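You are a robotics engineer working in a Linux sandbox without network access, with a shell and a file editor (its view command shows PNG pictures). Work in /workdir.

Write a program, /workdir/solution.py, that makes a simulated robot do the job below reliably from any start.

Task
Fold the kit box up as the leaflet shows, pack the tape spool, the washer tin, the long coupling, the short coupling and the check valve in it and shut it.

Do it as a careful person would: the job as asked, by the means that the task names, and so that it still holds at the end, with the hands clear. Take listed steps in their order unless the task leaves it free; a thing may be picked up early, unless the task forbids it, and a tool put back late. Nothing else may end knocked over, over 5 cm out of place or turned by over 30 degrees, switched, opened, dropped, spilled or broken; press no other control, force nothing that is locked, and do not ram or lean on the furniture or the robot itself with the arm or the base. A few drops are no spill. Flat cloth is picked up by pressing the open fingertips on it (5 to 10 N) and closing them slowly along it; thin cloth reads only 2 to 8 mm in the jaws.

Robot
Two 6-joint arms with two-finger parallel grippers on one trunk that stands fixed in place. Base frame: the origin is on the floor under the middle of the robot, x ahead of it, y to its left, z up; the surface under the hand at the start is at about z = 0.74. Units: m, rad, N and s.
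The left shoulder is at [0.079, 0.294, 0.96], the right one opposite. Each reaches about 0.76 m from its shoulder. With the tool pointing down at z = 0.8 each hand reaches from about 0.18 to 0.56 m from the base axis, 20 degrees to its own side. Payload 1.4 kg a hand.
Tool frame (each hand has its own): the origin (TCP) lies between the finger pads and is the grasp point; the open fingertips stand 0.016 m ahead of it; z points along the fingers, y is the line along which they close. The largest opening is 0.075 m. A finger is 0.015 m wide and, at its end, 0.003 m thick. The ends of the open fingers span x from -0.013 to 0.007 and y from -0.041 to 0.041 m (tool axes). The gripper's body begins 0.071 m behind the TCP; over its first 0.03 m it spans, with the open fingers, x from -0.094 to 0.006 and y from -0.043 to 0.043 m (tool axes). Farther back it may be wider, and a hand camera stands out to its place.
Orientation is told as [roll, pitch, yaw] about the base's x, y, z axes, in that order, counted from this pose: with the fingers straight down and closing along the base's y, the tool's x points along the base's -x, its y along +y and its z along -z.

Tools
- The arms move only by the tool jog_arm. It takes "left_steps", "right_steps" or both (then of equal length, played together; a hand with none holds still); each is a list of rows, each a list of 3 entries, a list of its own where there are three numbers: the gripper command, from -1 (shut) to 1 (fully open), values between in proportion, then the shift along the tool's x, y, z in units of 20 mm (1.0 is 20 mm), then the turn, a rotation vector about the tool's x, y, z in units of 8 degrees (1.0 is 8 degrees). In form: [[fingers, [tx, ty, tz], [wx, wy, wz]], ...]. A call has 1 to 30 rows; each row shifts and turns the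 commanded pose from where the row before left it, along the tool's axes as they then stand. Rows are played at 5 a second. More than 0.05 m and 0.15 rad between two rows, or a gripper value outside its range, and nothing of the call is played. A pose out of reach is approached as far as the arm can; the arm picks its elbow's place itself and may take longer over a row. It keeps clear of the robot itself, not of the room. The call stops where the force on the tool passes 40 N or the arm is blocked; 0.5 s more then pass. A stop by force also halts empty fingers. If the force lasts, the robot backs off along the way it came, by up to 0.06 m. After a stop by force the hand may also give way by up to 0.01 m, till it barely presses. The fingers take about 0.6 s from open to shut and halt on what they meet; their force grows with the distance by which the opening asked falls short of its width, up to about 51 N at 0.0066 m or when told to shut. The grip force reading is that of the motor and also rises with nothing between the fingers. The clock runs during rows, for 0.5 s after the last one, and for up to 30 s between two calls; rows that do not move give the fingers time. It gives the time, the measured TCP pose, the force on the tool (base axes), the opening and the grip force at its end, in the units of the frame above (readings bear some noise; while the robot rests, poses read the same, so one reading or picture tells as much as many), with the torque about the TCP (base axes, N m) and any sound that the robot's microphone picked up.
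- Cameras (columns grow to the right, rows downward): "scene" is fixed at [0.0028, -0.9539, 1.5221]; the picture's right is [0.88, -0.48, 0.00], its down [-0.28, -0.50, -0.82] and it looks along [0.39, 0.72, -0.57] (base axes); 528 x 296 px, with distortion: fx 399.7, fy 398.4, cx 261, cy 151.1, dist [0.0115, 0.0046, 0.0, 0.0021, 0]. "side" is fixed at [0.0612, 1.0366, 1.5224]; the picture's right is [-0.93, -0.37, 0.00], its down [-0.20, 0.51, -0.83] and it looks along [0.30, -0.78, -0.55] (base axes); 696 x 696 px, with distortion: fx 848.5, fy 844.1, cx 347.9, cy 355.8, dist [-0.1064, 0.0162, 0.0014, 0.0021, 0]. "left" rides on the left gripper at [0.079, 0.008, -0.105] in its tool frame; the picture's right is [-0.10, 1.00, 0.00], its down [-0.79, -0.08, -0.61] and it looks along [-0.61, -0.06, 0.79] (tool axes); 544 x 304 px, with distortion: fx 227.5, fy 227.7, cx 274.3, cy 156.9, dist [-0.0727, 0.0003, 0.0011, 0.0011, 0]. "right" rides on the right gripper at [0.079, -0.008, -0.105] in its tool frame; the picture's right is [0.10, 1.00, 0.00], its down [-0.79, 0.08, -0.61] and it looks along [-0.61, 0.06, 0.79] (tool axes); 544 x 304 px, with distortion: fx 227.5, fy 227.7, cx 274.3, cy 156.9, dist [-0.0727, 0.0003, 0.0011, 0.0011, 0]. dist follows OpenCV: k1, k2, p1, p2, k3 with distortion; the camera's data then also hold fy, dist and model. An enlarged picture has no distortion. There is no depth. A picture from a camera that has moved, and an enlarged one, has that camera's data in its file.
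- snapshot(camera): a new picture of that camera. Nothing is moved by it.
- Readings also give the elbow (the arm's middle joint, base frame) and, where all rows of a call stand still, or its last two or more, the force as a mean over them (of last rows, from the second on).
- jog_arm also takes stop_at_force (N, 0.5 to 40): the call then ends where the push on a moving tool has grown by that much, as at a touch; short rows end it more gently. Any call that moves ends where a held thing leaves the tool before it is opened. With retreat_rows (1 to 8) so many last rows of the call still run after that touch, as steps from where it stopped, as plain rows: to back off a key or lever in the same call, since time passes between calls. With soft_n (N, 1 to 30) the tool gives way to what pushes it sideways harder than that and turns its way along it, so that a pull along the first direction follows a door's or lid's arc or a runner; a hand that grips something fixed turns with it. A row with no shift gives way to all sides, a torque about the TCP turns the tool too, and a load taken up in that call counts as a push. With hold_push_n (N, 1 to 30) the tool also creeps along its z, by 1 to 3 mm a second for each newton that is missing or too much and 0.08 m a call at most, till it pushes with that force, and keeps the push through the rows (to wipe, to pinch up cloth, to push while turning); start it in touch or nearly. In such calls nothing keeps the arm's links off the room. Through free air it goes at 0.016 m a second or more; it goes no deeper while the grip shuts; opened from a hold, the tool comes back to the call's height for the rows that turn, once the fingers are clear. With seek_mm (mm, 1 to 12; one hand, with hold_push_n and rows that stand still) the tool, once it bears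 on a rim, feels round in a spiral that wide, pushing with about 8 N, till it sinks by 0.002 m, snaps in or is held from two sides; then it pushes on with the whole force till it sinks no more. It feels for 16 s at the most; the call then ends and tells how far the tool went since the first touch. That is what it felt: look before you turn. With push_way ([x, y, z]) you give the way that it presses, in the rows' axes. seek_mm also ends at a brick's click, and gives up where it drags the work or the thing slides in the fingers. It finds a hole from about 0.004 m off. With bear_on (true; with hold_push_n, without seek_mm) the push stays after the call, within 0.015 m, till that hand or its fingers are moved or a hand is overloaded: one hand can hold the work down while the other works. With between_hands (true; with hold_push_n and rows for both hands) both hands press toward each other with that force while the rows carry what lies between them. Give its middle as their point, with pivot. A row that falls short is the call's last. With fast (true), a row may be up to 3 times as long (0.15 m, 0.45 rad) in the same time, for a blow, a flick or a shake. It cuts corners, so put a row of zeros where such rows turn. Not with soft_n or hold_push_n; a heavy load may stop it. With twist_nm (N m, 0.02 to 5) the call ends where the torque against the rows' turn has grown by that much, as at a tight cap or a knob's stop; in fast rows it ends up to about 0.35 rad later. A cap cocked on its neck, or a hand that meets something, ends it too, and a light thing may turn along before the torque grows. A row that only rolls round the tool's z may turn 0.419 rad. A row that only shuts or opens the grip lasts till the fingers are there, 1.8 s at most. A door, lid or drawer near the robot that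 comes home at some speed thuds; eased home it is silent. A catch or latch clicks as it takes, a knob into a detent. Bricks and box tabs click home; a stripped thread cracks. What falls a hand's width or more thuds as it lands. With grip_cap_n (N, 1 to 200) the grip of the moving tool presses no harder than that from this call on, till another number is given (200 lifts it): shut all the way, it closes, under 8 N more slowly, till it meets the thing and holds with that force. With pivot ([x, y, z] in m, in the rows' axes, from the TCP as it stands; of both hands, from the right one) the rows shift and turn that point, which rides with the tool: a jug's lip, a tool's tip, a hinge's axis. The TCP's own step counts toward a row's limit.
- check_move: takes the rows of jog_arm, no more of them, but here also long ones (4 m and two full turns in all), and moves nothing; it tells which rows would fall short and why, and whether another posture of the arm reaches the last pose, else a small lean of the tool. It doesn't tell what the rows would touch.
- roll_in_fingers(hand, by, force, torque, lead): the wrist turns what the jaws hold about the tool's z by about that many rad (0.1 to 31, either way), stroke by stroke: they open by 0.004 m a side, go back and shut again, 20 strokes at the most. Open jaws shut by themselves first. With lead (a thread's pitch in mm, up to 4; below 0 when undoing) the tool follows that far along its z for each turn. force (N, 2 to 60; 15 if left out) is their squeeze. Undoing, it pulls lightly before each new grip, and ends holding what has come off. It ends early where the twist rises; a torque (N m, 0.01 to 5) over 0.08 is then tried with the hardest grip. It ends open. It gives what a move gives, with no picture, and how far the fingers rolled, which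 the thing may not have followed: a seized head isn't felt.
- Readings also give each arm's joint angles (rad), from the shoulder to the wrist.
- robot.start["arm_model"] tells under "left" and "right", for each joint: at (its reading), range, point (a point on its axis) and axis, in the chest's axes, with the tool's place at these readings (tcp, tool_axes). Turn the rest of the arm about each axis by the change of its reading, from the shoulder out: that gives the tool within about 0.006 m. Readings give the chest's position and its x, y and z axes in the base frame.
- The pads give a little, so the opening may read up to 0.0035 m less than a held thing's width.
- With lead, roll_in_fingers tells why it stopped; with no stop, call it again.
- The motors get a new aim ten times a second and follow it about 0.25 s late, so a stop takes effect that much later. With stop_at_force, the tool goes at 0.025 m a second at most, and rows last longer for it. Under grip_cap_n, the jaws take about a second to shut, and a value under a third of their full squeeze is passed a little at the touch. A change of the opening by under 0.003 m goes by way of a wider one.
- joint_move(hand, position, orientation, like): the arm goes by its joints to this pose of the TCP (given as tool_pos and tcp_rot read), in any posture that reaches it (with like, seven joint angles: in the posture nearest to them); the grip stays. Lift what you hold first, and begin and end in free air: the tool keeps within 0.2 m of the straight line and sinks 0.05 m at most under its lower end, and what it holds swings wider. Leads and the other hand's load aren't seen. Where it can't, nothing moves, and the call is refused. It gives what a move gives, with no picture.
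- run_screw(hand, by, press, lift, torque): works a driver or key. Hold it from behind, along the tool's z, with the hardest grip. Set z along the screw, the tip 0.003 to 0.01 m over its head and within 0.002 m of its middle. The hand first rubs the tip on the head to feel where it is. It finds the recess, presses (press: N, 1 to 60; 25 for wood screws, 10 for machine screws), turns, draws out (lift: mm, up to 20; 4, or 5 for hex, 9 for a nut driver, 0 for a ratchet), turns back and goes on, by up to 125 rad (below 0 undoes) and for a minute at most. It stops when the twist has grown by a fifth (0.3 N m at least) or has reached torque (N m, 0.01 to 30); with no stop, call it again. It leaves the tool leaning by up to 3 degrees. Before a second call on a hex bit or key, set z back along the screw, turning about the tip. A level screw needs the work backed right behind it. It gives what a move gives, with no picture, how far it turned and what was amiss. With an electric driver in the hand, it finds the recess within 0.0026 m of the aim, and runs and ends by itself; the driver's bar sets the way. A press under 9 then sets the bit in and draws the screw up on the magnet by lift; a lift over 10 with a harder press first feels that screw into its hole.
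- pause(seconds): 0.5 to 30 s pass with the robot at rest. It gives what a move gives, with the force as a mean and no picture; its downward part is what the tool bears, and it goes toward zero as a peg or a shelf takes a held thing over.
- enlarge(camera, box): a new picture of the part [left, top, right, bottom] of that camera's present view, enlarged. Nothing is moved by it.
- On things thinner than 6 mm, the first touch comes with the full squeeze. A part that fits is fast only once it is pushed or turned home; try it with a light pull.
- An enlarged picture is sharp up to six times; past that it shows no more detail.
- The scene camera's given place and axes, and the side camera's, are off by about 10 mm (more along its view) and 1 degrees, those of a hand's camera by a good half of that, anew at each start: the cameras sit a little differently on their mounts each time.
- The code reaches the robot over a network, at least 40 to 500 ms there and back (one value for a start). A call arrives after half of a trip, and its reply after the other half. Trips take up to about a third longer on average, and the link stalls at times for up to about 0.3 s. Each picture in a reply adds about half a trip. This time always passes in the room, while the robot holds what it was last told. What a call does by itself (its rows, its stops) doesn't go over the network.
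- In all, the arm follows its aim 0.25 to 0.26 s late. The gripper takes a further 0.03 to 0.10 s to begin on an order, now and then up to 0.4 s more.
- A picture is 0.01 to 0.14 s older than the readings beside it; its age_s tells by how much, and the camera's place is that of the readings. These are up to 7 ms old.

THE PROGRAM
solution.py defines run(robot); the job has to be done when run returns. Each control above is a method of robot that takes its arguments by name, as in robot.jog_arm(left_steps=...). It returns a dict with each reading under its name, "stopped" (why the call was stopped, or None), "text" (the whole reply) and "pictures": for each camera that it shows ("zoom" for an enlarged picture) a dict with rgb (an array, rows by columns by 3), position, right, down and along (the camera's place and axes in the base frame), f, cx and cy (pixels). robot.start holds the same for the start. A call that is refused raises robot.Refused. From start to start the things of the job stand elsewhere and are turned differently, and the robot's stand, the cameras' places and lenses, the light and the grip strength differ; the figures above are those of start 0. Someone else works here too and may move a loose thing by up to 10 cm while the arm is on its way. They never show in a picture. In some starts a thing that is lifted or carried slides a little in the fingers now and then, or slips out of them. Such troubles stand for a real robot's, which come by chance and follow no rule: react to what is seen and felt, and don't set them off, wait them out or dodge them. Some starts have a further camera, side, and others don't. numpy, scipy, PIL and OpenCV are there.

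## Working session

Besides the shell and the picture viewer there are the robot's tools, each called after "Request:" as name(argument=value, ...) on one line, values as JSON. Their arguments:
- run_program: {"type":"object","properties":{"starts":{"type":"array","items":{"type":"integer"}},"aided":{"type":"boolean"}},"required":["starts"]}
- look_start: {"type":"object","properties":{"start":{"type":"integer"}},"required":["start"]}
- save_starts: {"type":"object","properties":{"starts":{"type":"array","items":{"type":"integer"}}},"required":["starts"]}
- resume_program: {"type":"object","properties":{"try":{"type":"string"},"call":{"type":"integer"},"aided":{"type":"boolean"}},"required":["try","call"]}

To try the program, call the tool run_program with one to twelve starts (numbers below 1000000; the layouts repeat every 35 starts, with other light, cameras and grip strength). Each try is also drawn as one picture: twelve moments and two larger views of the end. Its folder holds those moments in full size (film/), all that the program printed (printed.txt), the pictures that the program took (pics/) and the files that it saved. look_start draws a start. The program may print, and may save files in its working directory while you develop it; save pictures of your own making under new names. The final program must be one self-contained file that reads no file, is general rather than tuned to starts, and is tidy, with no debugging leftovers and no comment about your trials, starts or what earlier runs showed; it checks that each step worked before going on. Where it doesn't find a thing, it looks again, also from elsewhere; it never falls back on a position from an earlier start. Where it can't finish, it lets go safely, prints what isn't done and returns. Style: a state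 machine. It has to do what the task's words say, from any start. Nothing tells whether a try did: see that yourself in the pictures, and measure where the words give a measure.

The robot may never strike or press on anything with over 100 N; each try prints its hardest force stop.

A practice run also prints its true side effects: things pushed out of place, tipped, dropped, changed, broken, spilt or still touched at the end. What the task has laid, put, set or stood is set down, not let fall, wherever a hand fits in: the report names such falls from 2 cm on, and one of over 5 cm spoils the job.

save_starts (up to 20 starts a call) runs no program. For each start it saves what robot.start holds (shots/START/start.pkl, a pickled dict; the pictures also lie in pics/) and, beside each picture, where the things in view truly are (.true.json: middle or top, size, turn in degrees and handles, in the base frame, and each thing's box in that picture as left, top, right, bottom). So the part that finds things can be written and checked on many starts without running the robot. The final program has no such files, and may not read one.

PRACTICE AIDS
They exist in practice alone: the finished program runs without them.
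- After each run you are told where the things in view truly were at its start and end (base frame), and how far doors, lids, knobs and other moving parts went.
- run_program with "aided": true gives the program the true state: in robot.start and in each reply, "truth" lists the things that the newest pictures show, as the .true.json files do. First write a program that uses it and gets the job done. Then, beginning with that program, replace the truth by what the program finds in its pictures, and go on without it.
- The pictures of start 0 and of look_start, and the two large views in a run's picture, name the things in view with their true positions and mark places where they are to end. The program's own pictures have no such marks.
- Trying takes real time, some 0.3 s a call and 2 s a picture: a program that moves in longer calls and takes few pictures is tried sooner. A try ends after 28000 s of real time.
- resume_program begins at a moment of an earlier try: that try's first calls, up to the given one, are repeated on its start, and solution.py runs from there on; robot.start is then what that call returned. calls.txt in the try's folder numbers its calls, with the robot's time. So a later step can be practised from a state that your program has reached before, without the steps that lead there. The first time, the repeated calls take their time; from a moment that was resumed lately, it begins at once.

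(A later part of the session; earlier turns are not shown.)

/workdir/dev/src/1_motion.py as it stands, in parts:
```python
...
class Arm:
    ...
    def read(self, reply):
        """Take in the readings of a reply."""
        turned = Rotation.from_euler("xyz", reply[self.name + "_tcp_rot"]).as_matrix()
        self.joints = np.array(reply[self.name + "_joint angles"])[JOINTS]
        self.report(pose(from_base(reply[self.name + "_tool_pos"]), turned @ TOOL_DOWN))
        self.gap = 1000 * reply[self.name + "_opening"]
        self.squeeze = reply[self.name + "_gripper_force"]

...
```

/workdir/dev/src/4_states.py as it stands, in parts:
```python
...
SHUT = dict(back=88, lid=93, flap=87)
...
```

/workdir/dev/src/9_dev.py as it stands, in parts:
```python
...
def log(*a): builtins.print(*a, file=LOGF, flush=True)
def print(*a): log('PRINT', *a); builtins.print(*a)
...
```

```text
truly, parts that move: kit box left back ear turns from 90 (shut) to 0 (open) degrees: 0 at the start, -78.8 to 148.7 on the way, 81 at the end; kit box left front ear turns from 90 (shut) to 0 (open) degrees: -0 at the start, -78.8 to 150.4 on the way, 89.6 at the end; kit box left lid wing turns from 90 (shut) to 0 (open) degrees: 0 at the start, 0 to 172 on the way, 92.4 at the end; kit box left side turns from 90 (shut) to 0 (open) degrees: 0 at the start, 0 to 161.3 on the way, 88.9 at the end; kit box front wall turns from 90 (shut) to 0 (open) degrees: -0 at the start, -0.1 to 91.4 on the way, 89.5 at the end; kit box wall top turns from 90 (shut) to 0 (open) degrees: -0 at the start, -0 to 98.3 on the way, 80.2 at the end; kit box back wall turns from 90 (shut) to 0 (open) degrees: -0 at the start, -1.5 to 25.3 on the way, 12.3 at the end; kit box inner wall turns from 90 (shut) to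 0 (open) degrees: -0 at the start, -0 to 109.8 on the way, 98.9 at the end
While clearing room to fold: a move was stopped.
While shutting the lid: the lid has sprung open.
While shutting the lid: the lid has sprung open.
While shutting the lid: the lid has sprung open.
While shutting the lid: the lid has sprung open.
While shutting the lid: the lid has sprung open.
Not done: shutting the lid; pressing the front wall home.

start 113: the program ran to its end; ended at 2005 s after 829 calls; force stops 0; side effects: none; picture: runs/078_start113/film.png
truly, at the start (base frame, m): kit box middle [0.436, -0.12, 0.741], turned 29.0 degrees; tape spool middle [0.371, 0.245, 0.748], turned -27.0 degrees; kit box inside top [0.435, -0.119, 0.743], turned 29.0 degrees; washer tin middle [0.525, 0.204, 0.75], turned 116.0 degrees; long coupling middle [0.373, -0.528, 0.761], turned 105.0 degrees; short coupling middle [0.234, -0.385, 0.754], turned -155.0 degrees; check valve middle [0.559, -0.333, 0.752], turned -153.0 degrees; kit box left lid wing middle [0.245, 0.006, 0.741], turned to 0.0 degrees (shut 90.0, open 0.0); kit box lid middle [0.34, 0.055, 0.741], turned to 0.0 degrees (shut 90.0, open 0.0); kit box left front ear middle [0.383, -0.266, 0.741], turned to -0.0 degrees (shut 90.0, open 0.0); kit box lid flap middle [0.296, 0.136, 0.741], turned to 0.0 degrees (shut 90.0, open 0.0); kit box left back ear middle [0.285, -0.087, 0.741], turned to 0.0 degrees (shut 90.0, open 0.0); kit box back wall middle [0.387, -0.031, 0.741], turned to -0.0 degrees (shut 90.0, open 0.0); kit box left side middle [0.333, -0.177, 0.741], turned to 0.0 degrees (shut 90.0, open 0.0); kit box inner wall middle [0.513, -0.26, 0.741], turned to -0.0 degrees (shut 90.0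, open 0.0); kit box wall top middle [0.499, -0.235, 0.741], turned to -0.0 degrees (shut 90.0, open 0.0)
truly, at the end (base frame, m): kit box middle [0.388, -0.043, 0.741], turned 0.0 degrees; tape spool middle [0.347, -0.064, 0.751], turned 30.0 degrees; kit box inside top [0.388, -0.042, 0.743], turned 0.0 degrees; washer tin middle [0.429, -0.065, 0.753], turned 62.0 degrees; long coupling middle [0.382, -0.012, 0.764], turned 172.0 degrees; short coupling middle [0.428, -0.008, 0.757], turned 8.0 degrees; check valve middle [0.336, -0.003, 0.755], turned -41.0 degrees; kit box wall top middle [0.387, -0.117, 0.793], turned to 85.0 degrees (shut 90.0, open 0.0); kit box left front ear middle [0.325, -0.116, 0.767], turned to 89.6 degrees (shut 90.0, open 0.0); kit box front wall middle [0.387, -0.12, 0.767], turned to 89.5 degrees (shut 90.0, open 0.0); kit box inner wall middle [0.387, -0.114, 0.768], turned to 95.1 degrees (shut 90.0, open 0.0); kit box right front ear middle [0.45, -0.117, 0.767], turned to 89.6 degrees (shut 90.0, open 0.0); kit box left side middle [0.296, -0.043, 0.767], turned to 89.7 degrees (shut 90.0, open 0.0); kit box lid middle [0.388, -0.036, 0.789], turned to 94.8 degrees (shut 90.0, open 0.0); kit box left lid wing middle [0.302, -0.038, 0.77], turned to 91.9 degrees (shut 90.0, open 0.0); kit box left back ear middle [0.326, 0.031, 0.767], turned to 89.5 degrees (shut 90.0, open 0.0)
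truly, parts that move: kit box left lid wing turns from 90 (shut) to 0 (open) degrees: 0 at the start, 0 to 172 on the way, 91.9 at the end; kit box lid turns from 90 (shut) to 0 (open) degrees: 0 at the start, -1 to 94.9 on the way, 94.8 at the end; kit box left front ear turns from 90 (shut) to 0 (open) degrees: -0 at the start, -78.8 to 150 on the way, 89.6 at the end; kit box lid flap turns from 90 (shut) to 0 (open) degrees: 0 at the start, 0 to 113.2 on the way, 83.9 at the end; kit box left back ear turns from 90 (shut) to 0 (open) degrees: 0 at the start, -78.8 to 148.7 on the way, 89.5 at the end; kit box back wall turns from 90 (shut) to 0 (open) degrees: -0 at the start, -1.4 to 90.5 on the way, 87.7 at the end; kit box left side turns from 90 (shut) to 0 (open) degrees: 0 at the start, 0 to 161.3 on the way, 89.7 at the end; kit box inner wall turns from 90 (shut) to 0 (open) degrees: -0 at the start, -0 to 110.1 on the way, 95.1 at the end
While creasing the side walls: the box won't slide into place.
While creasing the side walls: the box won't slide into place.
The box is folded, packed and shut.

start 114: the program ran to its end; ended at 1387 s after 566 calls; force stops 0; side effects: none; picture: runs/078_start114/film.png
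truly, at the start (base frame, m): kit box middle [0.373, -0.012, 0.741], turned -19.0 degrees; tape spool middle [0.27, 0.477, 0.748], turned -151.0 degrees; kit box inside top [0.373, -0.011, 0.743], turned -19.0 degrees; washer tin middle [0.489, 0.433, 0.75], turned 51.0 degrees; long coupling middle [0.607, -0.366, 0.761], turned 8.0 degrees; short coupling middle [0.352, -0.28, 0.754], turned -4.0 degrees; check valve middle [0.519, -0.119, 0.752], turned 161.0 degrees; kit box wall top middle [0.331, -0.137, 0.741], turned to -0.0 degrees (shut 90.0, open 0.0); kit box inner wall middle [0.321, -0.164, 0.741], turned to -0.0 degrees (shut 90.0, open 0.0); kit box front wall middle [0.34, -0.109, 0.741], turned to -0.0 degrees (shut 90.0, open 0.0); kit box right front ear middle [0.451, -0.147, 0.741], turned to -0.0 degrees (shut 90.0, open 0.0); kit box left back ear middle [0.294, 0.122, 0.741], turned to 0.0 degrees (shut 90.0, open 0.0); kit box left lid wing middle [0.337, 0.214, 0.741], turned to 0.0 degrees (shut 90.0, open 0.0); kit box left front ear middle [0.229, -0.072, 0.741], turned to -0.0 degrees (shut 90.0, open 0.0); kit box back wall middle [0.405, 0.085, 0.741], turned to -0.0 degrees (shut 90.0, open 0.0); kit box right side middle [0.484, -0.05, 0.741], turned to 0.0 degrees (shut 90.0, open 0.0)
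truly, at the end (base frame, m): kit box middle [0.388, -0.045, 0.741], turned -2.0 degrees; tape spool middle [0.342, -0.063, 0.751], turned -170.0 degrees; kit box inside top [0.388, -0.043, 0.743], turned -2.0 degrees; long coupling middle [0.379, -0.017, 0.764], turned 49.0 degrees; short coupling middle [0.431, -0.015, 0.757], turned 67.0 degrees; check valve middle [0.337, -0.008, 0.755], turned -116.0 degrees; kit box wall top middle [0.386, -0.118, 0.793], turned to 84.4 degrees (shut 90.0, open 0.0); kit box front wall middle [0.385, -0.122, 0.767], turned to 89.5 degrees (shut 90.0, open 0.0); kit box inner wall middle [0.386, -0.115, 0.768], turned to 95.7 degrees (shut 90.0, open 0.0); kit box lid flap middle [0.386, -0.111, 0.766], turned to 84.1 degrees (shut 90.0, open 0.0); kit box right front ear middle [0.448, -0.121, 0.767], turned to 89.6 degrees (shut 90.0, open 0.0); kit box lid middle [0.388, -0.038, 0.79], turned to 94.6 degrees (shut 90.0, open 0.0); kit box left side middle [0.296, -0.042, 0.767], turned to 89.7 degrees (shut 90.0, open 0.0); kit box left lid wing middle [0.302, -0.037, 0.77], turned to 92.1 degrees (shut 90.0, open 0.0); kit box left back ear middle [0.327, 0.031, 0.767], turned to 89.5 degrees (shut 90.0, open 0.0); kit box back wall middle [0.391, 0.033, 0.767], turned to 87.7 degrees (shut 90.0, open 0.0)
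truly, parts that move: kit box wall top turns from 90 (shut) to 0 (open) degrees: -0 at the start, -0 to 98.4 on the way, 84.4 at the end; kit box inner wall turns from 90 (shut) to 0 (open) degrees: -0 at the start, -0 to 109.5 on the way, 95.7 at the end; kit box front wall turns from 90 (shut) to 0 (open) degrees: -0 at the start, -0.1 to 91.4 on the way, 89.5 at the end; kit box right front ear turns from 90 (shut) to 0 (open) degrees: -0 at the start, -77.6 to 149.2 on the way, 89.6 at the end; kit box left back ear turns from 90 (shut) to 0 (open) degrees: 0 at the start, -78.9 to 148.9 on the way, 89.5 at the end; kit box left lid wing turns from 90 (shut) to 0 (open) degrees: 0 at the start, 0 to 172 on the way, 92.1 at the end; kit box left front ear turns from 90 (shut) to 0 (open) degrees: -0 at the start, -78.8 to 149.3 on the way, 89.6 at the end; kit box back wall turns from 90 (shut) to 0 (open) degrees: -0 at the start, -1.5 to 90.5 on the way, 87.7 at the end
The box is folded, packed and shut.

start 116: the program ran to its end; ended at 1518 s after 657 calls; force stops 0; side effects: none; picture: runs/078_start116/film.png
truly, at the start (base frame, m): kit box middle [0.432, -0.079, 0.741], turned 6.0 degrees; tape spool middle [0.336, 0.315, 0.748], turned 141.0 degrees; kit box inside top [0.432, -0.077, 0.743], turned 6.0 degrees; washer tin middle [0.581, 0.331, 0.75], turned -47.0 degrees; long coupling middle [0.584, -0.366, 0.761], turned 178.0 degrees; short coupling middle [0.447, -0.289, 0.754], turned 5.0 degrees; check valve middle [0.349, -0.328, 0.752], turned -58.0 degrees; kit box left lid wing middle [0.304, 0.111, 0.741], turned to 0.0 degrees (shut 90.0, open 0.0); kit box lid middle [0.411, 0.119, 0.741], turned to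 0.0 degrees (shut 90.0, open 0.0); kit box left back ear middle [0.305, 0.01, 0.741], turned to 0.0 degrees (shut 90.0, open 0.0); kit box back wall middle [0.421, 0.023, 0.741], turned to -0.0 degrees (shut 90.0, open 0.0); kit box lid flap middle [0.401, 0.211, 0.741], turned to 0.0 degrees (shut 90.0, open 0.0); kit box left front ear middle [0.327, -0.193, 0.741], turned to -0.0 degrees (shut 90.0, open 0.0); kit box wall top middle [0.446, -0.209, 0.741], turned to -0.0 degrees (shut 90.0, open 0.0); kit box inner wall middle [0.449, -0.238, 0.741], turned to -0.0 degrees (shut 90.0, open 0.0); kit box front wall middle [0.443, -0.181, 0.741], turned to -0.0 degrees (shut 90.0, open 0.0)
truly, at the end (base frame, m): kit box middle [0.386, -0.043, 0.741], turned 0.0 degrees; tape spool middle [0.346, -0.065, 0.751], turned -165.0 degrees; kit box inside top [0.386, -0.041, 0.743], turned 0.0 degrees; washer tin middle [0.427, -0.063, 0.753], turned -114.0 degrees; long coupling middle [0.38, -0.016, 0.764], turned -151.0 degrees; short coupling middle [0.43, -0.013, 0.757], turned 84.0 degrees; check valve middle [0.339, -0.012, 0.755], turned 35.0 degrees; kit box wall top middle [0.387, -0.116, 0.793], turned to 84.3 degrees (shut 90.0, open 0.0); kit box left front ear middle [0.325, -0.117, 0.767], turned to 89.6 degrees (shut 90.0, open 0.0); kit box front wall middle [0.387, -0.12, 0.767], turned to 89.5 degrees (shut 90.0, open 0.0); kit box inner wall middle [0.387, -0.113, 0.768], turned to 96.1 degrees (shut 90.0, open 0.0); kit box lid flap middle [0.387, -0.108, 0.766], turned to 84.0 degrees (shut 90.0, open 0.0); kit box right front ear middle [0.449, -0.116, 0.767], turned to 89.6 degrees (shut 90.0, open 0.0); kit box lid middle [0.386, -0.036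, 0.79], turned to 94.3 degrees (shut 90.0, open 0.0); kit box left side middle [0.295, -0.043, 0.767], turned to 89.7 degrees (shut 90.0, open 0.0); kit box left lid wing middle [0.3, -0.039, 0.77], turned to 91.4 degrees (shut 90.0, open 0.0)
truly, parts that move: kit box left lid wing turns from 90 (shut) to 0 (open) degrees: 0 at the start, 0 to 172 on the way, 91.4 at the end; kit box lid turns from 90 (shut) to 0 (open) degrees: 0 at the start, -0.6 to 94.5 on the way, 94.3 at the end; kit box left back ear turns from 90 (shut) to 0 (open) degrees: 0 at the start, -78.5 to 148.4 on the way, 89.5 at the end; kit box back wall turns from 90 (shut) to 0 (open) degrees: -0 at the start, -1.4 to 90.5 on the way, 87.7 at the end; kit box lid flap turns from 90 (shut) to 0 (open) degrees: 0 at the start, 0 to 114.9 on the way, 84 at the end; kit box left front ear turns from 90 (shut) to 0 (open) degrees: -0 at the start, -78.5 to 151 on the way, 89.6 at the end; kit box wall top turns from 90 (shut) to 0 (open) degrees: -0 at the start, -0 to 97.5 on the way, 84.3 at the end; kit box inner wall turns from 90 (shut) to 0 (open) degrees: -0 at the start, -0 to 113.2 on the way, 96.1 at the end
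While packing the parts: the tape spool isn't in the fingers.
The box is folded, packed and shut.

start 118: the program ran to its end; ended at 1391 s after 582 calls; force stops 0; side effects: none; picture: runs/078_start118/film.png
truly, at the start (base frame, m): kit box middle [0.398, -0.116, 0.741], turned 0.0 degrees; tape spool middle [0.275, 0.282, 0.748], turned 92.0 degrees; kit box inside top [0.398, -0.114, 0.743], turned 0.0 degrees; washer tin middle [0.341, 0.249, 0.75], turned -176.0 degrees; long coupling middle [0.299, -0.309, 0.761], turned 121.0 degrees; short coupling middle [0.243, -0.447, 0.754], turned 141.0 degrees; check valve middle [0.304, -0.366, 0.752], turned -172.0 degrees; kit box left front ear middle [0.28, -0.217, 0.741], turned to 0.0 degrees (shut 90.0, open 0.0); kit box inner wall middle [0.397, -0.275, 0.741], turned to 0.0 degrees (shut 90.0, open 0.0); kit box wall top middle [0.397, -0.247, 0.741], turned to 0.0 degrees (shut 90.0, open 0.0); kit box left back ear middle [0.282, -0.013, 0.741], turned to 0.0 degrees (shut 90.0, open 0.0); kit box left lid wing middle [0.293, 0.087, 0.741], turned to 0.0 degrees (shut 90.0, open 0.0); kit box front wall middle [0.397, -0.218, 0.741], turned to 0.0 degrees (shut 90.0, open 0.0); kit box left side middle [0.281, -0.115, 0.741], turned to -0.0 degrees (shut 90.0, open 0.0); kit box back wall middle [0.399, -0.013, 0.741], turned to -0.0 degrees (shut 90.0, open 0.0); kit box lid middle [0.399, 0.084, 0.741], turned to 0.0 degrees (shut 90.0, open 0.0)
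truly, at the end (base frame, m): kit box middle [0.385, -0.042, 0.741], turned 0.0 degrees; tape spool middle [0.346, -0.062, 0.751], turned -156.0 degrees; kit box inside top [0.385, -0.04, 0.743], turned 0.0 degrees; washer tin middle [0.425, -0.065, 0.753], turned 129.0 degrees; long coupling middle [0.432, -0.018, 0.764], turned 173.0 degrees; short coupling middle [0.388, -0.01, 0.757], turned -128.0 degrees; check valve middle [0.337, -0.009, 0.755], turned -32.0 degrees; kit box wall top middle [0.385, -0.115, 0.793], turned to 84.4 degrees (shut 90.0, open 0.0); kit box left front ear middle [0.322, -0.115, 0.767], turned to 89.6 degrees (shut 90.0, open 0.0); kit box front wall middle [0.385, -0.118, 0.767], turned to 89.5 degrees (shut 90.0, open 0.0); kit box inner wall middle [0.385, -0.112, 0.768], turned to 96.1 degrees (shut 90.0, open 0.0); kit box lid flap middle [0.385, -0.107, 0.765], turned to 83.5 degrees (shut 90.0, open 0.0); kit box right front ear middle [0.447, -0.115, 0.767], turned to 89.6 degrees (shut 90.0, open 0.0); kit box lid middle [0.385, -0.034, 0.789], turned to 94.8 degrees (shut 90.0, open 0.0); kit box left side middle [0.293, -0.041, 0.767], turned to 89.7 degrees (shut 90.0, open 0.0); kit box left lid wing middle [0.298, -0.037, 0.77], turned to 91.8 degrees (shut 90.0, open 0.0)
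truly, parts that move: kit box left front ear turns from 90 (shut) to 0 (open) degrees: 0 at the start, -78.9 to 150.1 on the way, 89.6 at the end; kit box inner wall turns from 90 (shut) to 0 (open) degrees: 0 at the start, 0 to 112.2 on the way, 96.1 at the end; kit box wall top turns from 90 (shut) to 0 (open) degrees: 0 at the start, -0.1 to 97.6 on the way, 84.4 at the end; kit box left back ear turns from 90 (shut) to 0 (open) degrees: 0 at the start, -78.8 to 148.7 on the way, 89.7 at the end; kit box left lid wing turns from 90 (shut) to 0 (open) degrees: 0 at the start, 0 to 172 on the way, 91.8 at the end; kit box front wall turns from 90 (shut) to 0 (open) degrees: 0 at the start, -0.1 to 91.4 on the way, 89.5 at the end; kit box left side turns from 90 (shut) to 0 (open) degrees: -0 at the start, -0 to 161.3 on the way, 89.7 at the end; kit box back wall turns from 90 (shut) to 0 (open) degrees: -0 at the start, -1.5 to 90.5 on the way, 87.7 at the end
The box is folded, packed and shut.

start 121: the program ran to its end; ended at 1552 s after 621 calls; force stops 2, the hardest at 40 N; side effects: none; picture: runs/078_start121/film.png
truly, at the start (base frame, m): kit box middle [0.406, 0.036, 0.741], turned -28.0 degrees; tape spool middle [0.239, 0.161, 0.748], turned 70.0 degrees; kit box inside top [0.406, 0.038, 0.743], turned -28.0 degrees; washer tin middle [0.325, 0.388, 0.75], turned -28.0 degrees; long coupling middle [0.526, -0.232, 0.761], turned 175.0 degrees; short coupling middle [0.466, -0.242, 0.754], turned 64.0 degrees; check valve middle [0.393, -0.262, 0.752], turned 110.0 degrees; kit box left side middle [0.302, 0.092, 0.741], turned to 0.0 degrees (shut 90.0, open 0.0); kit box left back ear middle [0.35, 0.181,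 0.741], turned to 0.0 degrees (shut 90.0, open 0.0); kit box left front ear middle [0.254, 0.001, 0.741], turned to -0.0 degrees (shut 90.0, open 0.0); kit box back wall middle [0.454, 0.127, 0.741], turned to -0.0 degrees (shut 90.0, open 0.0); kit box left lid wing middle [0.407, 0.265, 0.741], turned to 0.0 degrees (shut 90.0, open 0.0); kit box front wall middle [0.357, -0.054, 0.741], turned to -0.0 degrees (shut 90.0, open 0.0); kit box wall top middle [0.344, -0.079, 0.741], turned to -0.0 degrees (shut 90.0, open 0.0); kit box lid middle [0.499, 0.212, 0.741], turned to 0.0 degrees (shut 90.0, open 0.0); kit box inner wall middle [0.331, -0.104, 0.741], turned to -0.0 degrees (shut 90.0, open 0.0)
truly, at the end (base frame, m): kit box middle [0.385, -0.048, 0.741], turned -2.0 degrees; tape spool middle [0.338, -0.071, 0.751], turned -168.0 degrees; kit box inside top [0.385, -0.047, 0.743], turned -2.0 degrees; washer tin middle [0.424, -0.074, 0.753], turned -112.0 degrees; long coupling middle [0.38, -0.02, 0.764], turned 170.0 degrees; check valve middle [0.331, -0.01, 0.755], turned -153.0 degrees; kit box wall top middle [0.383, -0.122, 0.793], turned to 83.8 degrees (shut 90.0, open 0.0); kit box left front ear middle [0.32, -0.119, 0.767], turned to 89.6 degrees (shut 90.0, open 0.0); kit box front wall middle [0.382, -0.125, 0.767], turned to 89.5 degrees (shut 90.0, open 0.0); kit box inner wall middle [0.383, -0.118, 0.768], turned to 95.9 degrees (shut 90.0, open 0.0); kit box lid flap middle [0.383, -0.114, 0.767], turned to 84.9 degrees (shut 90.0, open 0.0); kit box right front ear middle [0.445, -0.124, 0.767], turned to 89.6 degrees (shut 90.0, open 0.0); kit box lid middle [0.386, -0.041, 0.79], turned to 94.2 degrees (shut 90.0, open 0.0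); kit box left side middle [0.294, -0.045, 0.767], turned to 89.7 degrees (shut 90.0, open 0.0); kit box left lid wing middle [0.299, -0.041, 0.771], turned to 92.1 degrees (shut 90.0, open 0.0); kit box left back ear middle [0.325, 0.027, 0.767], turned to 89.5 degrees (shut 90.0, open 0.0)
truly, parts that move: kit box left side turns from 90 (shut) to 0 (open) degrees: 0 at the start, 0 to 160.4 on the way, 89.7 at the end; kit box left back ear turns from 90 (shut) to 0 (open) degrees: 0 at the start, -76.4 to 148.8 on the way, 89.5 at the end; kit box left front ear turns from 90 (shut) to 0 (open) degrees: -0 at the start, -76.4 to 150.8 on the way, 89.6 at the end; kit box back wall turns from 90 (shut) to 0 (open) degrees: -0 at the start, -1.4 to 90.5 on the way, 87.7 at the end; kit box left lid wing turns from 90 (shut) to 0 (open) degrees: 0 at the start, 0 to 172 on the way, 92.1 at the end; kit box front wall turns from 90 (shut) to 0 (open) degrees: -0 at the start, -0.1 to 90.8 on the way, 89.5 at the end; kit box wall top turns from 90 (shut) to 0 (open) degrees: -0 at the start, -0 to 97.5 on the way, 83.8 at the end; kit box lid turns from 90 (shut) to 0 (open) degrees: 0 at the start, -0.7 to 94.5 on the way, 94.2 at the end
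While packing the parts: the long coupling isn't in the fingers.
The box is folded, packed and shut.

start 123: the program ran to its end; ended at 1436 s after 622 calls; force stops 0; side effects: none; picture: runs/078_start123/film.png
truly, at the start (base frame, m): kit box middle [0.471, -0.104, 0.741], turned -6.0 degrees; tape spool middle [0.324, 0.162, 0.748], turned 89.0 degrees; kit box inside top [0.472, -0.103, 0.743], turned -6.0 degrees; washer tin middle [0.337, 0.282, 0.75], turned 38.0 degrees; long coupling middle [0.592, -0.427, 0.761], turned 54.0 degrees; short coupling middle [0.287, -0.113, 0.754], turned -176.0 degrees; check valve middle [0.339, -0.253, 0.752], turned -154.0 degrees; kit box left front ear middle [0.344, -0.193, 0.741], turned to -0.0 degrees (shut 90.0, open 0.0); kit box left back ear middle [0.366, 0.01, 0.741], turned to 0.0 degrees (shut 90.0, open 0.0); kit box inner wall middle [0.454, -0.263, 0.741], turned to -0.0 degrees (shut 90.0, open 0.0); kit box left lid wing middle [0.388, 0.108, 0.741], turned to 0.0 degrees (shut 90.0, open 0.0); kit box wall top middle [0.457, -0.235, 0.741], turned to -0.0 degrees (shut 90.0, open 0.0); kit box front wall middle [0.46, -0.206, 0.741], turned to -0.0 degrees (shut 90.0, open 0.0); kit box left side middle [0.355, -0.092, 0.741], turned to 0.0 degrees (shut 90.0, open 0.0); kit box back wall middle [0.483, -0.003, 0.741], turned to -0.0 degrees (shut 90.0, open 0.0); kit box lid middle [0.493, 0.094, 0.741], turned to 0.0 degrees (shut 90.0, open 0.0)
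truly, at the end (base frame, m): kit box middle [0.393, -0.043, 0.741], turned -1.0 degrees; tape spool middle [0.349, -0.061, 0.751], turned 156.0 degrees; kit box inside top [0.393, -0.041, 0.743], turned -1.0 degrees; washer tin middle [0.432, -0.068, 0.753], turned -24.0 degrees; long coupling middle [0.39, -0.015, 0.764], turned 111.0 degrees; short coupling middle [0.433, -0.01, 0.757], turned -156.0 degrees; check valve middle [0.341, -0.004, 0.755], turned -60.0 degrees; kit box wall top middle [0.392, -0.116, 0.793], turned to 84.7 degrees (shut 90.0, open 0.0); kit box left front ear middle [0.329, -0.115, 0.767], turned to 89.6 degrees (shut 90.0, open 0.0); kit box front wall middle [0.392, -0.119, 0.767], turned to 89.5 degrees (shut 90.0, open 0.0); kit box inner wall middle [0.392, -0.113, 0.768], turned to 95.6 degrees (shut 90.0, open 0.0); kit box lid flap middle [0.392, -0.108, 0.766], turned to 83.8 degrees (shut 90.0, open 0.0); kit box right front ear middle [0.454, -0.117, 0.767], turned to 89.6 degrees (shut 90.0, open 0.0); kit box left side middle [0.301, -0.041, 0.767], turned to 89.7 degrees (shut 90.0, open 0.0); kit box lid middle [0.393, -0.036, 0.79], turned to 94.6 degrees (shut 90.0, open 0.0); kit box left lid wing middle [0.307, -0.036, 0.77], turned to 91.8 degrees (shut 90.0, open 0.0)
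truly, parts that move: kit box left front ear turns from 90 (shut) to 0 (open) degrees: -0 at the start, -78.9 to 150.1 on the way, 89.6 at the end; kit box left back ear turns from 90 (shut) to 0 (open) degrees: 0 at the start, -78.9 to 148.1 on the way, 89.7 at the end; kit box inner wall turns from 90 (shut) to 0 (open) degrees: -0 at the start, -0 to 110.8 on the way, 95.6 at the end; kit box left lid wing turns from 90 (shut) to 0 (open) degrees: 0 at the start, 0 to 172 on the way, 91.8 at the end; kit box wall top turns from 90 (shut) to 0 (open) degrees: -0 at the start, -0 to 97.8 on the way, 84.7 at the end; kit box front wall turns from 90 (shut) to 0 (open) degrees: -0 at the start, -0.1 to 91.3 on the way, 89.5 at the end; kit box left side turns from 90 (shut) to 0 (open) degrees: 0 at the start, 0 to 161.5 on the way, 89.7 at the end; kit box back wall turns from 90 (shut) to 0 (open) degrees: -0 at the start, -1.5 to 90.5 on the way, 87.7 at the end
The box is folded, packed and shut.
```

```bash
cd /workdir; for s in 89 105 110; do echo "--- $s"; awk '/== CREASE_BACK/{p=1} /== PACK/{p=0} /== CHECK/{p=1} p' runs/078_start$s/log.txt | grep -v "^  down\|^  tuck\|inside" | head -42 | cut -c1-170; done
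```

```text
--- 89
== CREASE_BACK call 493 clock 1133.5 real 1056
    . 497 carry_by_wall y=-36
    . 498 carry_by_wall top=87 back=26 y=11 yaw=2
    . 499 carry_by_wall top=78 inner=102 y=-37 yaw=0
   TEXT 501 carry_by_wall ["left hand out of reach, approached as far as the arm can: row 1 (row 1: the arm can't take that pose from this posture; short by 0"]
PRINT While creasing the back wall: a move fell short.
== CREASE_BACK call 507 clock 1165.3 real 1083
    . 508 take_station lid=4
  FIT#32 0.89 383.2 -34.7 0.1 (385 -36 0) front=90(90) top=84(78) inner=95(101) back=15(26) lid=0(4) flap=54(51) Sn=87(89) Wn=91(92) EnF=84(90) EnB=81(81) Sf=87(89) Wf=91
    . 515 press_wall_top top=84 inner=95
== CHECK call 573 clock 1337.8 real 1225
  FIT#33 0.88 385.7 -34.5 0.4 (388 -36 0) front=90(90) top=84(84) inner=95(95) back=14(13) lid=0(4) flap=56(51) Sn=87(89) Wn=90(92) EnF=84(90) EnB=81(81) Sf=88(89) Wf=89(
== SHUT call 580 clock 1352.6 real 1238
    . 584 raise_lid y=-35
    . 586 raise_lid lid=62
    part 588 raise_lid tape spool [360 -73  11]
    part 588 raise_lid washer tin [448 -93  13]
    part 588 raise_lid check valve [370 -13  15]
    part 588 raise_lid short coupling [458 -37  17]
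    part 588 raise_lid long coupling [409 -32  24]
    . 588 raise_lid lid=64 x=413 y=-63 yaw=-12
    part 589 tuck_flap tape spool [ 349 -129   11]
    part 589 tuck_flap washer tin [ 436 -156   13]
    part 589 tuck_flap check valve [363 -70  15]
    part 589 tuck_flap short coupling [ 450 -100   17]
    part 589 tuck_flap long coupling [402 -92  24]
    . 589 tuck_flap back=50 lid=66 flap=59 EnB=86 EfB=86 x=402 y=-126 yaw=-16
    . 590 tuck_flap back=46 lid=70 flap=79 y=-129 yaw=-14
    part 591 tuck_flap tape spool [ 349 -146   11]
    part 591 tuck_flap washer tin [ 438 -167   13]
    part 591 tuck_flap check valve [358 -87  15]
    part 591 tuck_flap short coupling [ 448 -110   17]
    part 591 tuck_flap long coupling [ 399 -106   24]
    . 591 tuck_flap back=35 lid=48 EnB=84 y=-140 yaw=-11
    . 592 tuck_flap EfB=84
    . 593 tuck_flap flap=51 y=-142
    . 594 tuck_flap back=37
    part 598 tuck_flap tape spool [ 349 -154   11]
    part 598 tuck_flap check valve [355 -94  15]
    . 598 tuck_flap lid=43 y=-145 yaw=-9
  before tuck 19.1511275085524 [  -1.1 -111.6   73.6] [-5.2 88.3 32.3]
    part 603 tuck_flap long coupling [ 397 -113   24]
--- 105
== CREASE_BACK call 492 clock 1109.0 real 1031
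    . 496 carry_by_wall y=-20
    . 497 carry_by_wall top=81 inner=100 back=41 EnB=85 y=20
    . 498 carry_by_wall top=78 inner=103 EnB=81 x=388 y=-23
    . 499 carry_by_wall x=386 y=-35
  FIT#32 0.88 384.0 -33.8 0.7 (385 -35 1) front=90(90) top=85(78) inner=95(102) back=14(41) flap=52(51) Sn=88(89) Wn=91(92) EnF=84(90) EnB=79(81) Sf=88(89) Wf=91(92) EfF=
== CREASE_BACK call 504 clock 1142.8 real 1064
    . 507 press_wall_top top=84 inner=95
== CHECK call 568 clock 1307.5 real 1207
  FIT#33 0.88 384.9 -34.5 0.8 (386 -36 1) front=90(90) top=85(84) inner=95(95) back=13(13) flap=53(51) Sn=88(89) Wn=90(92) EnF=84(90) EnB=79(81) Sf=88(89) Wf=91(92) EfF=8
== SHUT call 575 clock 1322.2 real 1218
    . 581 raise_lid lid=85 flap=64
    . 583 raise_lid y=-37
    . 586 tuck_flap lid=41
  before tuck 22.739105043888298 [  -0.1 -112.1   72.4] [-2.7 85.  35.4]
  pressed [-14.8 -61.4  41.9]
    . 606 tuck_flap flap=52
  FIT#34 0.85 385.2 -34.6 0.4 (386 -37 1) front=90(90) top=85(84) inner=95(96) back=8(12) lid=47(41) flap=54(52) Sn=87(89) Wn=90(92) EnF=84(90) EnB=79(81) Sf=88(89) Wf=92
PRINT While shutting the lid: the lid has sprung open.
== SHUT call 617 clock 1411.2 real 1292
  FIT#35 0.83 386.0 -34.8 0.6 (386 -37 1) front=89(90) top=85(84) inner=95(96) back=7(12) lid=48(41) flap=54(52) Sn=87(89) Wn=90(92) EnF=83(90) EnB=79(81) Sf=87(89) Wf=93
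    . 626 raise_lid lid=86 flap=69
    . 631 tuck_flap lid=44
  before tuck 21.211441841608245 [  -0.3 -112.3   72.9] [-3.4 86.  33.5]
  pressed [-15.1 -60.9  41.6]
    . 650 tuck_flap flap=52
    . 651 tuck_flap lid=41 flap=50
  FIT#36 0.85 385.2 -35.0 0.2 (387 -37 0) front=90(90) top=85(83) inner=95(96) back=12(13) lid=43(41) flap=54(50) Sn=87(89) Wn=90(92) EnF=84(90) EnB=79(81) Sf=88(89) Wf=9
PRINT While shutting the lid: the lid has sprung open.
== SHUT call 661 clock 1501.5 real 1362
  FIT#37 0.83 386.5 -35.0 0.4 (387 -37 0) front=91(90) top=85(83) inner=95(96) back=11(13) lid=44(41) flap=54(50) Sn=88(89) Wn=91(92) EnF=83(90) EnB=79(81) Sf=87(89) Wf=9
    . 668 raise_lid inner=98
    . 670 raise_lid lid=86 flap=69
    . 671 raise_lid top=82
    . 675 tuck_flap lid=44
  before tuck 21.16907398097286 [  -0.2 -112.1   72.2] [-4.8 86.7 33.9]
  pressed [-15.7 -60.7  42.9]
    . 695 tuck_flap flap=52
    . 696 tuck_flap lid=41 flap=49
  FIT#38 0.85 385.5 -34.6 0.0 (387 -36 0) front=90(90) top=85(82) inner=95(97) back=13(13) lid=42(41) flap=53(49) Sn=87(89) Wn=90(92) EnF=83(90) EnB=79(81) Sf=88(89) Wf=9
PRINT While shutting the lid: the lid has sprung open.
== SHUT call 706 clock 1591.9 real 1435
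--- 110
== CREASE_BACK call 489 clock 1085.1 real 1046
    . 493 carry_by_wall y=-31
    . 494 carry_by_wall top=88 back=25 y=18 yaw=3
    . 495 carry_by_wall top=78 inner=102 x=388 y=-35 yaw=1
    . 496 carry_by_wall x=384 y=-33
    . 498 take_station lid=3
  FIT#31 0.87 383.5 -32.4 0.6 (384 -33 1) front=90(90) top=85(78) inner=95(101) back=15(25) lid=0(3) flap=53(52) Sn=88(89) Wn=91(92) EnF=83(90) EnB=76(80) Sf=87(89) Wf=92
== CREASE_BACK call 501 clock 1117.9 real 1074
    . 504 press_wall_top top=85 inner=94
    . 505 press_wall_top front=89
== CHECK call 565 clock 1281.1 real 1219
  FIT#32 0.86 384.7 -33.4 0.7 (385 -35 1) front=90(90) top=85(85) inner=95(94) back=14(12) lid=0(3) flap=53(52) Sn=88(89) Wn=91(92) EnF=83(90) EnB=76(80) Sf=87(89) Wf=92(
== SHUT call 572 clock 1295.5 real 1234
    . 578 raise_lid lid=85 flap=69
    . 583 tuck_flap lid=41
  before tuck 20.923092150031923 [  -0.2 -111.9   75.4] [-5.  86.6 33.9]
  pressed [-12.9 -60.7  42.9]
    . 606 tuck_flap flap=53
  FIT#33 0.83 384.9 -32.8 0.9 (385 -35 1) front=90(90) top=85(84) inner=95(95) back=8(12) lid=46(41) flap=55(53) Sn=87(89) Wn=91(92) EnF=83(90) EnB=76(81) Sf=88(89) Wf=93
PRINT While shutting the lid: the lid has sprung open.
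== SHUT call 617 clock 1387.0 real 1320
  FIT#34 0.83 384.8 -32.7 1.0 (385 -35 1) front=90(90) top=85(84) inner=95(95) back=6(12) lid=48(41) flap=55(53) Sn=87(89) Wn=91(92) EnF=83(90) EnB=76(81) Sf=88(89) Wf=94
    . 623 raise_lid inner=97
    . 625 raise_lid lid=87 flap=68
    . 626 raise_lid top=83
    . 630 tuck_flap lid=44
  before tuck 22.016996553225074 [  -1.4 -112.6   72.8] [-4.1 86.1 34.7]
  pressed [-13.4 -60.3  42. ]
    . 650 tuck_flap flap=53
    . 651 tuck_flap lid=42 flap=51
  FIT#35 0.80 384.6 -32.7 1.3 (385 -34 1) front=91(90) top=85(83) inner=95(96) back=13(12) lid=42(42) flap=52(51) Sn=88(89) Wn=93(92) EnF=84(90) EnB=76(81) Sf=88(89) Wf=9
PRINT While shutting the lid: the lid has sprung open.
== SHUT call 661 clock 1475.3 real 1392
  FIT#36 0.77 384.4 -32.9 1.3 (385 -34 1) front=91(90) top=85(83) inner=95(96) back=14(12) lid=41(42) flap=52(51) Sn=88(89) Wn=93(92) EnF=85(90) EnB=76(81) Sf=87(89) Wf=9
    . 669 raise_lid lid=87 flap=67
    . 674 tuck_flap lid=44
  before tuck 20.518083075871143 [  -0.2 -112.    72.4] [-4.8 86.7 33.2]
  pressed [-15.2 -60.9  43.3]
    . 693 tuck_flap flap=53
    . 694 tuck_flap lid=42 flap=51
  FIT#37 0.78 384.3 -32.8 1.5 (385 -35 1) front=90(90) top=85(82) inner=95(98) back=14(12) lid=41(42) flap=53(51) Sn=88(89) Wn=93(92) EnF=85(90) EnB=75(81) Sf=87(89) Wf=9
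PRINT While shutting the lid: the lid has sprung open.
```

View /workdir/runs/078_start110/film.png

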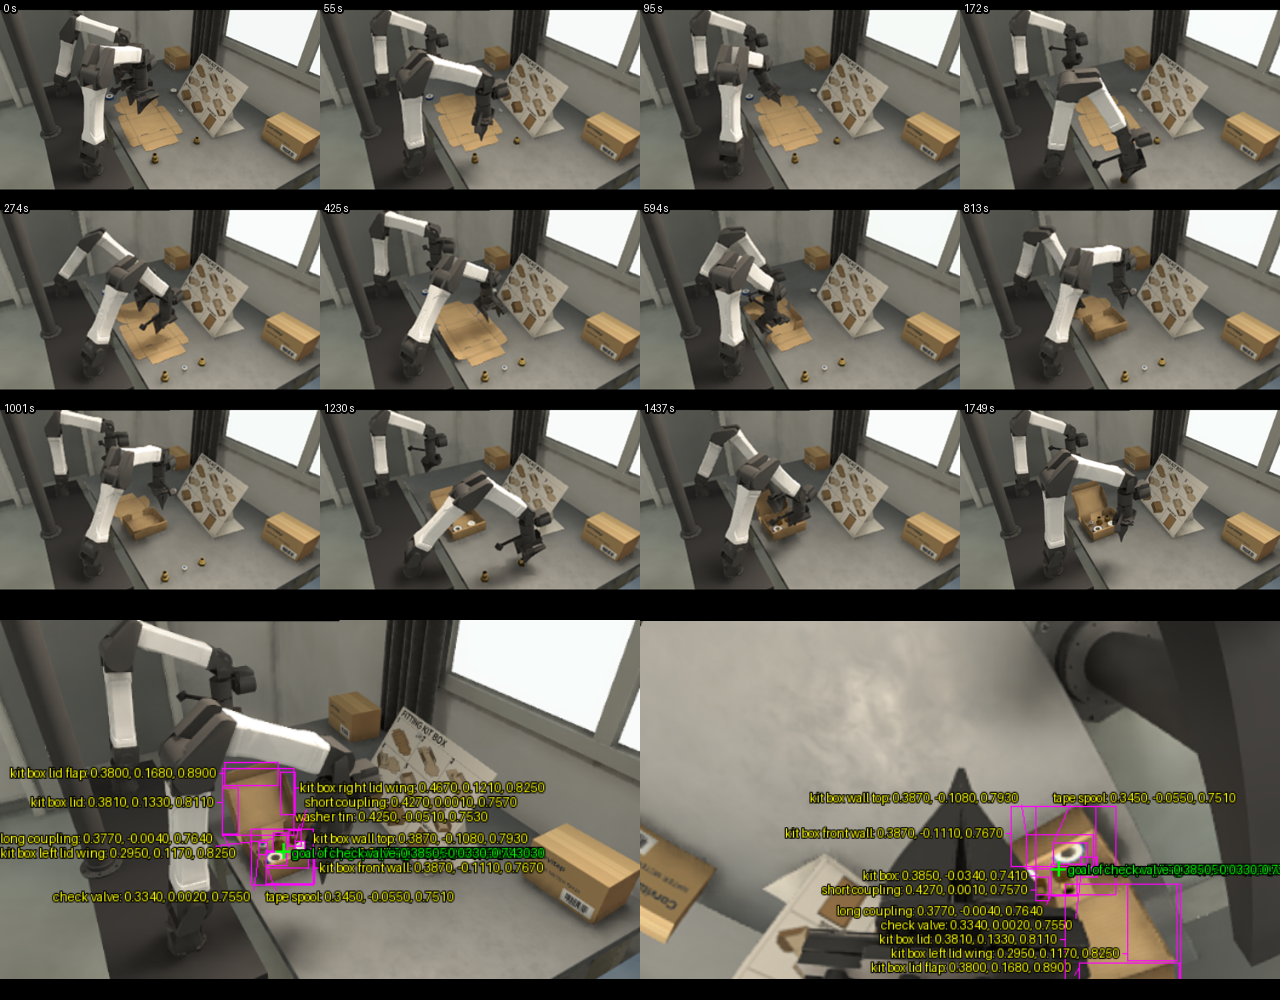

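```bash
cd /workdir; cat > dev/e42.py <<'E'
import glob,re,sys
for d in sorted(sum((glob.glob('runs/'+p) for p in sys.argv[1:]),[])):
    L=open(d+'/log.txt').read().split('\n')
    i=[k for k,l in enumerate(L) if l.startswith('== SHUT')]
    if not i: continue
    j=[k for k,l in enumerate(L) if 'raise_lid' in l and k>i[0]][0]
    f=[l for l in L[:j] if 'FIT' in l and 'back=' in l][-1]
    mx=max([int(m) for l in L[:j] if 'carry_by' in l for m in re.findall(r'back=(\d+)',l)]+[0])
    tr=[' '.join(re.findall(r'(?:back|lid|E.B)=\d+',l)) for l in L[j:j+14] if 'raise_lid' in l and 'part' not in l]
    print(d[5:],mx,*re.findall(r'(?:top|back|lid|E.B|S.)=\d+\(\d+\)',f),'|',' ; '.join(t for t in tr if t))
E
python dev/e42.py '070*' '074*' '077*' '078*'
```

```text
070_start37 48 top=85(82) back=14(16) Sn=88(89) EnB=80(82) Sf=88(89) EfB=81(80) | lid=11 ; lid=60
070_start38 48 top=84(84) back=14(16) Sn=88(89) EnB=82(81) Sf=88(89) EfB=83(81) | lid=11 ; lid=59
070_start39 47 top=85(79) back=14(15) Sn=87(89) EnB=78(81) Sf=88(89) EfB=82(80) | lid=21 ; lid=59
070_start41 41 top=85(78) back=14(13) Sn=87(89) EnB=78(80) Sf=88(89) EfB=82(80) | lid=33 ; lid=59
070_start42 41 top=85(80) back=14(14) Sn=88(89) EnB=78(81) Sf=88(89) EfB=80(80) | lid=19 ; lid=60
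070_start48 49 top=85(82) back=14(15) Sn=88(89) EnB=77(81) Sf=88(89) EfB=82(80) | lid=14 ; lid=60
070_start51 48 top=85(82) back=14(15) Sn=88(89) EnB=78(81) Sf=87(89) EfB=82(80) | lid=14 ; lid=60
070_start52 42 top=85(80) back=13(13) Sn=87(89) EnB=77(81) Sf=87(89) EfB=78(80) | lid=25 ; lid=60
070_start53 35 top=85(78) back=14(14) Sn=87(89) EnB=78(81) Sf=88(89) EfB=81(79) | lid=31 ; lid=60
070_start54 28 top=85(78) back=13(13) Sn=87(89) EnB=79(81) Sf=87(89) EfB=81(79) | lid=34 ; lid=60
070_start7 48 top=85(80) back=14(16) Sn=87(89) EnB=81(81) Sf=88(89) EfB=77(80) | lid=34 ; lid=62
074_start36 48 top=85(83) back=14(15) Sn=88(89) EnB=76(82) Sf=88(89) EfB=82(81) | lid=11 ; lid=9 ; lid=58
074_start40 44 top=85(78) back=12(13) Sn=88(89) EnB=79(82) Sf=87(89) EfB=82(80) | lid=22 ; lid=59
074_start43 47 top=85(78) back=13(14) Sn=87(89) EnB=76(81) Sf=88(89) EfB=82(80) | lid=25 ; lid=60
074_start44 43 top=85(79) back=12(13) Sn=87(89) EnB=77(81) Sf=87(89) EfB=83(80) | lid=28 ; lid=62
074_start45 48 top=85(80) back=14(16) Sn=88(89) EnB=80(81) Sf=88(89) EfB=82(80) | lid=25 ; lid=60
074_start46 33 top=85(78) back=13(13) Sn=87(89) EnB=78(81) Sf=87(89) EfB=83(80) | lid=55 ; lid=64
074_start47 48 top=85(79) back=13(15) Sn=87(89) EnB=80(82) Sf=88(89) EfB=81(80) | lid=14 ; lid=61
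074_start49 47 top=85(80) back=14(15) Sn=87(89) EnB=77(81) Sf=88(89) EfB=78(80) | lid=21 ; lid=60
074_start50 49 top=85(80) back=15(15) Sn=88(89) EnB=79(81) Sf=87(89) EfB=78(81) | lid=11 ; lid=60
074_start70 43 top=85(78) back=13(13) Sn=88(89) EnB=79(80) Sf=88(89) EfB=83(80) | lid=42 ; lid=60
074_start77 48 top=85(83) back=14(15) Sn=87(89) EnB=79(82) Sf=87(89) EfB=78(81) | lid=12 ; lid=60
074_start88 43 top=85(79) back=12(13) Sn=87(89) EnB=77(81) Sf=87(89) EfB=82(80) | lid=26 ; lid=60
077_start106 45 top=85(78) back=13(14) Sn=87(89) EnB=79(81) Sf=88(89) EfB=82(80) | lid=21 ; lid=60
077_start117 48 top=85(82) back=12(15) Sn=88(89) EnB=79(81) Sf=88(89) EfB=82(80) | lid=22 ; lid=60
077_start120 48 top=85(80) back=15(16) Sn=88(89) EnB=80(81) Sf=87(89) EfB=80(80) | lid=20 ; lid=60
077_start72 28 top=85(78) back=13(13) Sn=87(89) EnB=77(81) Sf=88(89) EfB=81(80) | lid=40 ; lid=60
077_start73 49 top=85(83) back=15(16) Sn=88(89) EnB=80(82) Sf=88(89) EfB=82(81) | lid=10 ; lid=59
077_start76 44 top=85(77) back=13(13) Sn=87(89) EnB=80(81) Sf=88(89) EfB=81(80) | lid=37 ; lid=60
077_start81 48 top=85(78) back=14(15) Sn=87(89) EnB=78(81) Sf=88(89) EfB=82(80) | lid=28 ; lid=59
077_start83 48 top=85(83) back=13(16) Sn=87(89) EnB=78(82) Sf=88(89) EfB=81(81) | lid=10 ; lid=60
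077_start86 46 top=85(81) back=13(14) Sn=88(89) EnB=79(81) Sf=87(89) EfB=82(80) | lid=21 ; lid=60
077_start87 39 top=85(79) back=13(12) Sn=88(89) EnB=79(81) Sf=87(89) EfB=79(80) | lid=38 ; lid=60
077_start89 28 top=84(74) back=14(13) Sn=87(88) EnB=79(81) Sf=88(89) EfB=82(80) | lid=33 ; lid=31 ; lid=62
078_start105 41 top=85(84) back=13(13) Sn=88(89) EnB=79(81) Sf=88(89) EfB=81(79) | lid=85
078_start107 41 top=85(84) back=14(13) Sn=87(89) EnB=79(82) Sf=88(89) EfB=80(80) | lid=42 ; lid=60
078_start108 43 top=85(85) back=12(13) Sn=88(89) EnB=80(80) Sf=88(89) EfB=82(80) | lid=50 ; lid=64
078_start110 25 top=85(85) back=14(12) lid=0(3) Sn=88(89) EnB=76(80) Sf=87(89) EfB=82(79) | lid=85
078_start113 48 top=85(85) back=14(15) Sn=87(89) EnB=78(81) Sf=87(89) EfB=82(80) | lid=35 ; lid=61
078_start114 49 top=85(84) back=14(15) Sn=87(89) EnB=77(81) Sf=87(89) EfB=82(80) | lid=31 ; lid=60
078_start116 49 top=85(83) back=15(16) Sn=88(89) EnB=77(81) Sf=87(89) EfB=83(80) | lid=40 ; lid=60
078_start118 46 top=85(84) back=12(13) Sn=87(89) EnB=78(81) Sf=88(89) EfB=83(80) | lid=32 ; lid=60
078_start121 48 top=85(84) back=15(16) Sn=88(89) EnB=79(82) Sf=87(89) EfB=81(80) | lid=17 ; lid=61
078_start123 44 top=85(84) back=12(13) Sn=88(89) EnB=78(81) Sf=88(89) EfB=82(80) | lid=39 ; lid=60
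078_start74 43 top=85(84) back=13(13) Sn=88(89) EnB=79(82) Sf=87(89) EfB=82(80) | lid=44 ; lid=59
078_start89 26 top=84(84) back=14(13) lid=0(4) Sn=87(89) EnB=81(81) Sf=88(89) EfB=81(80) | lid=62 ; lid=64
```

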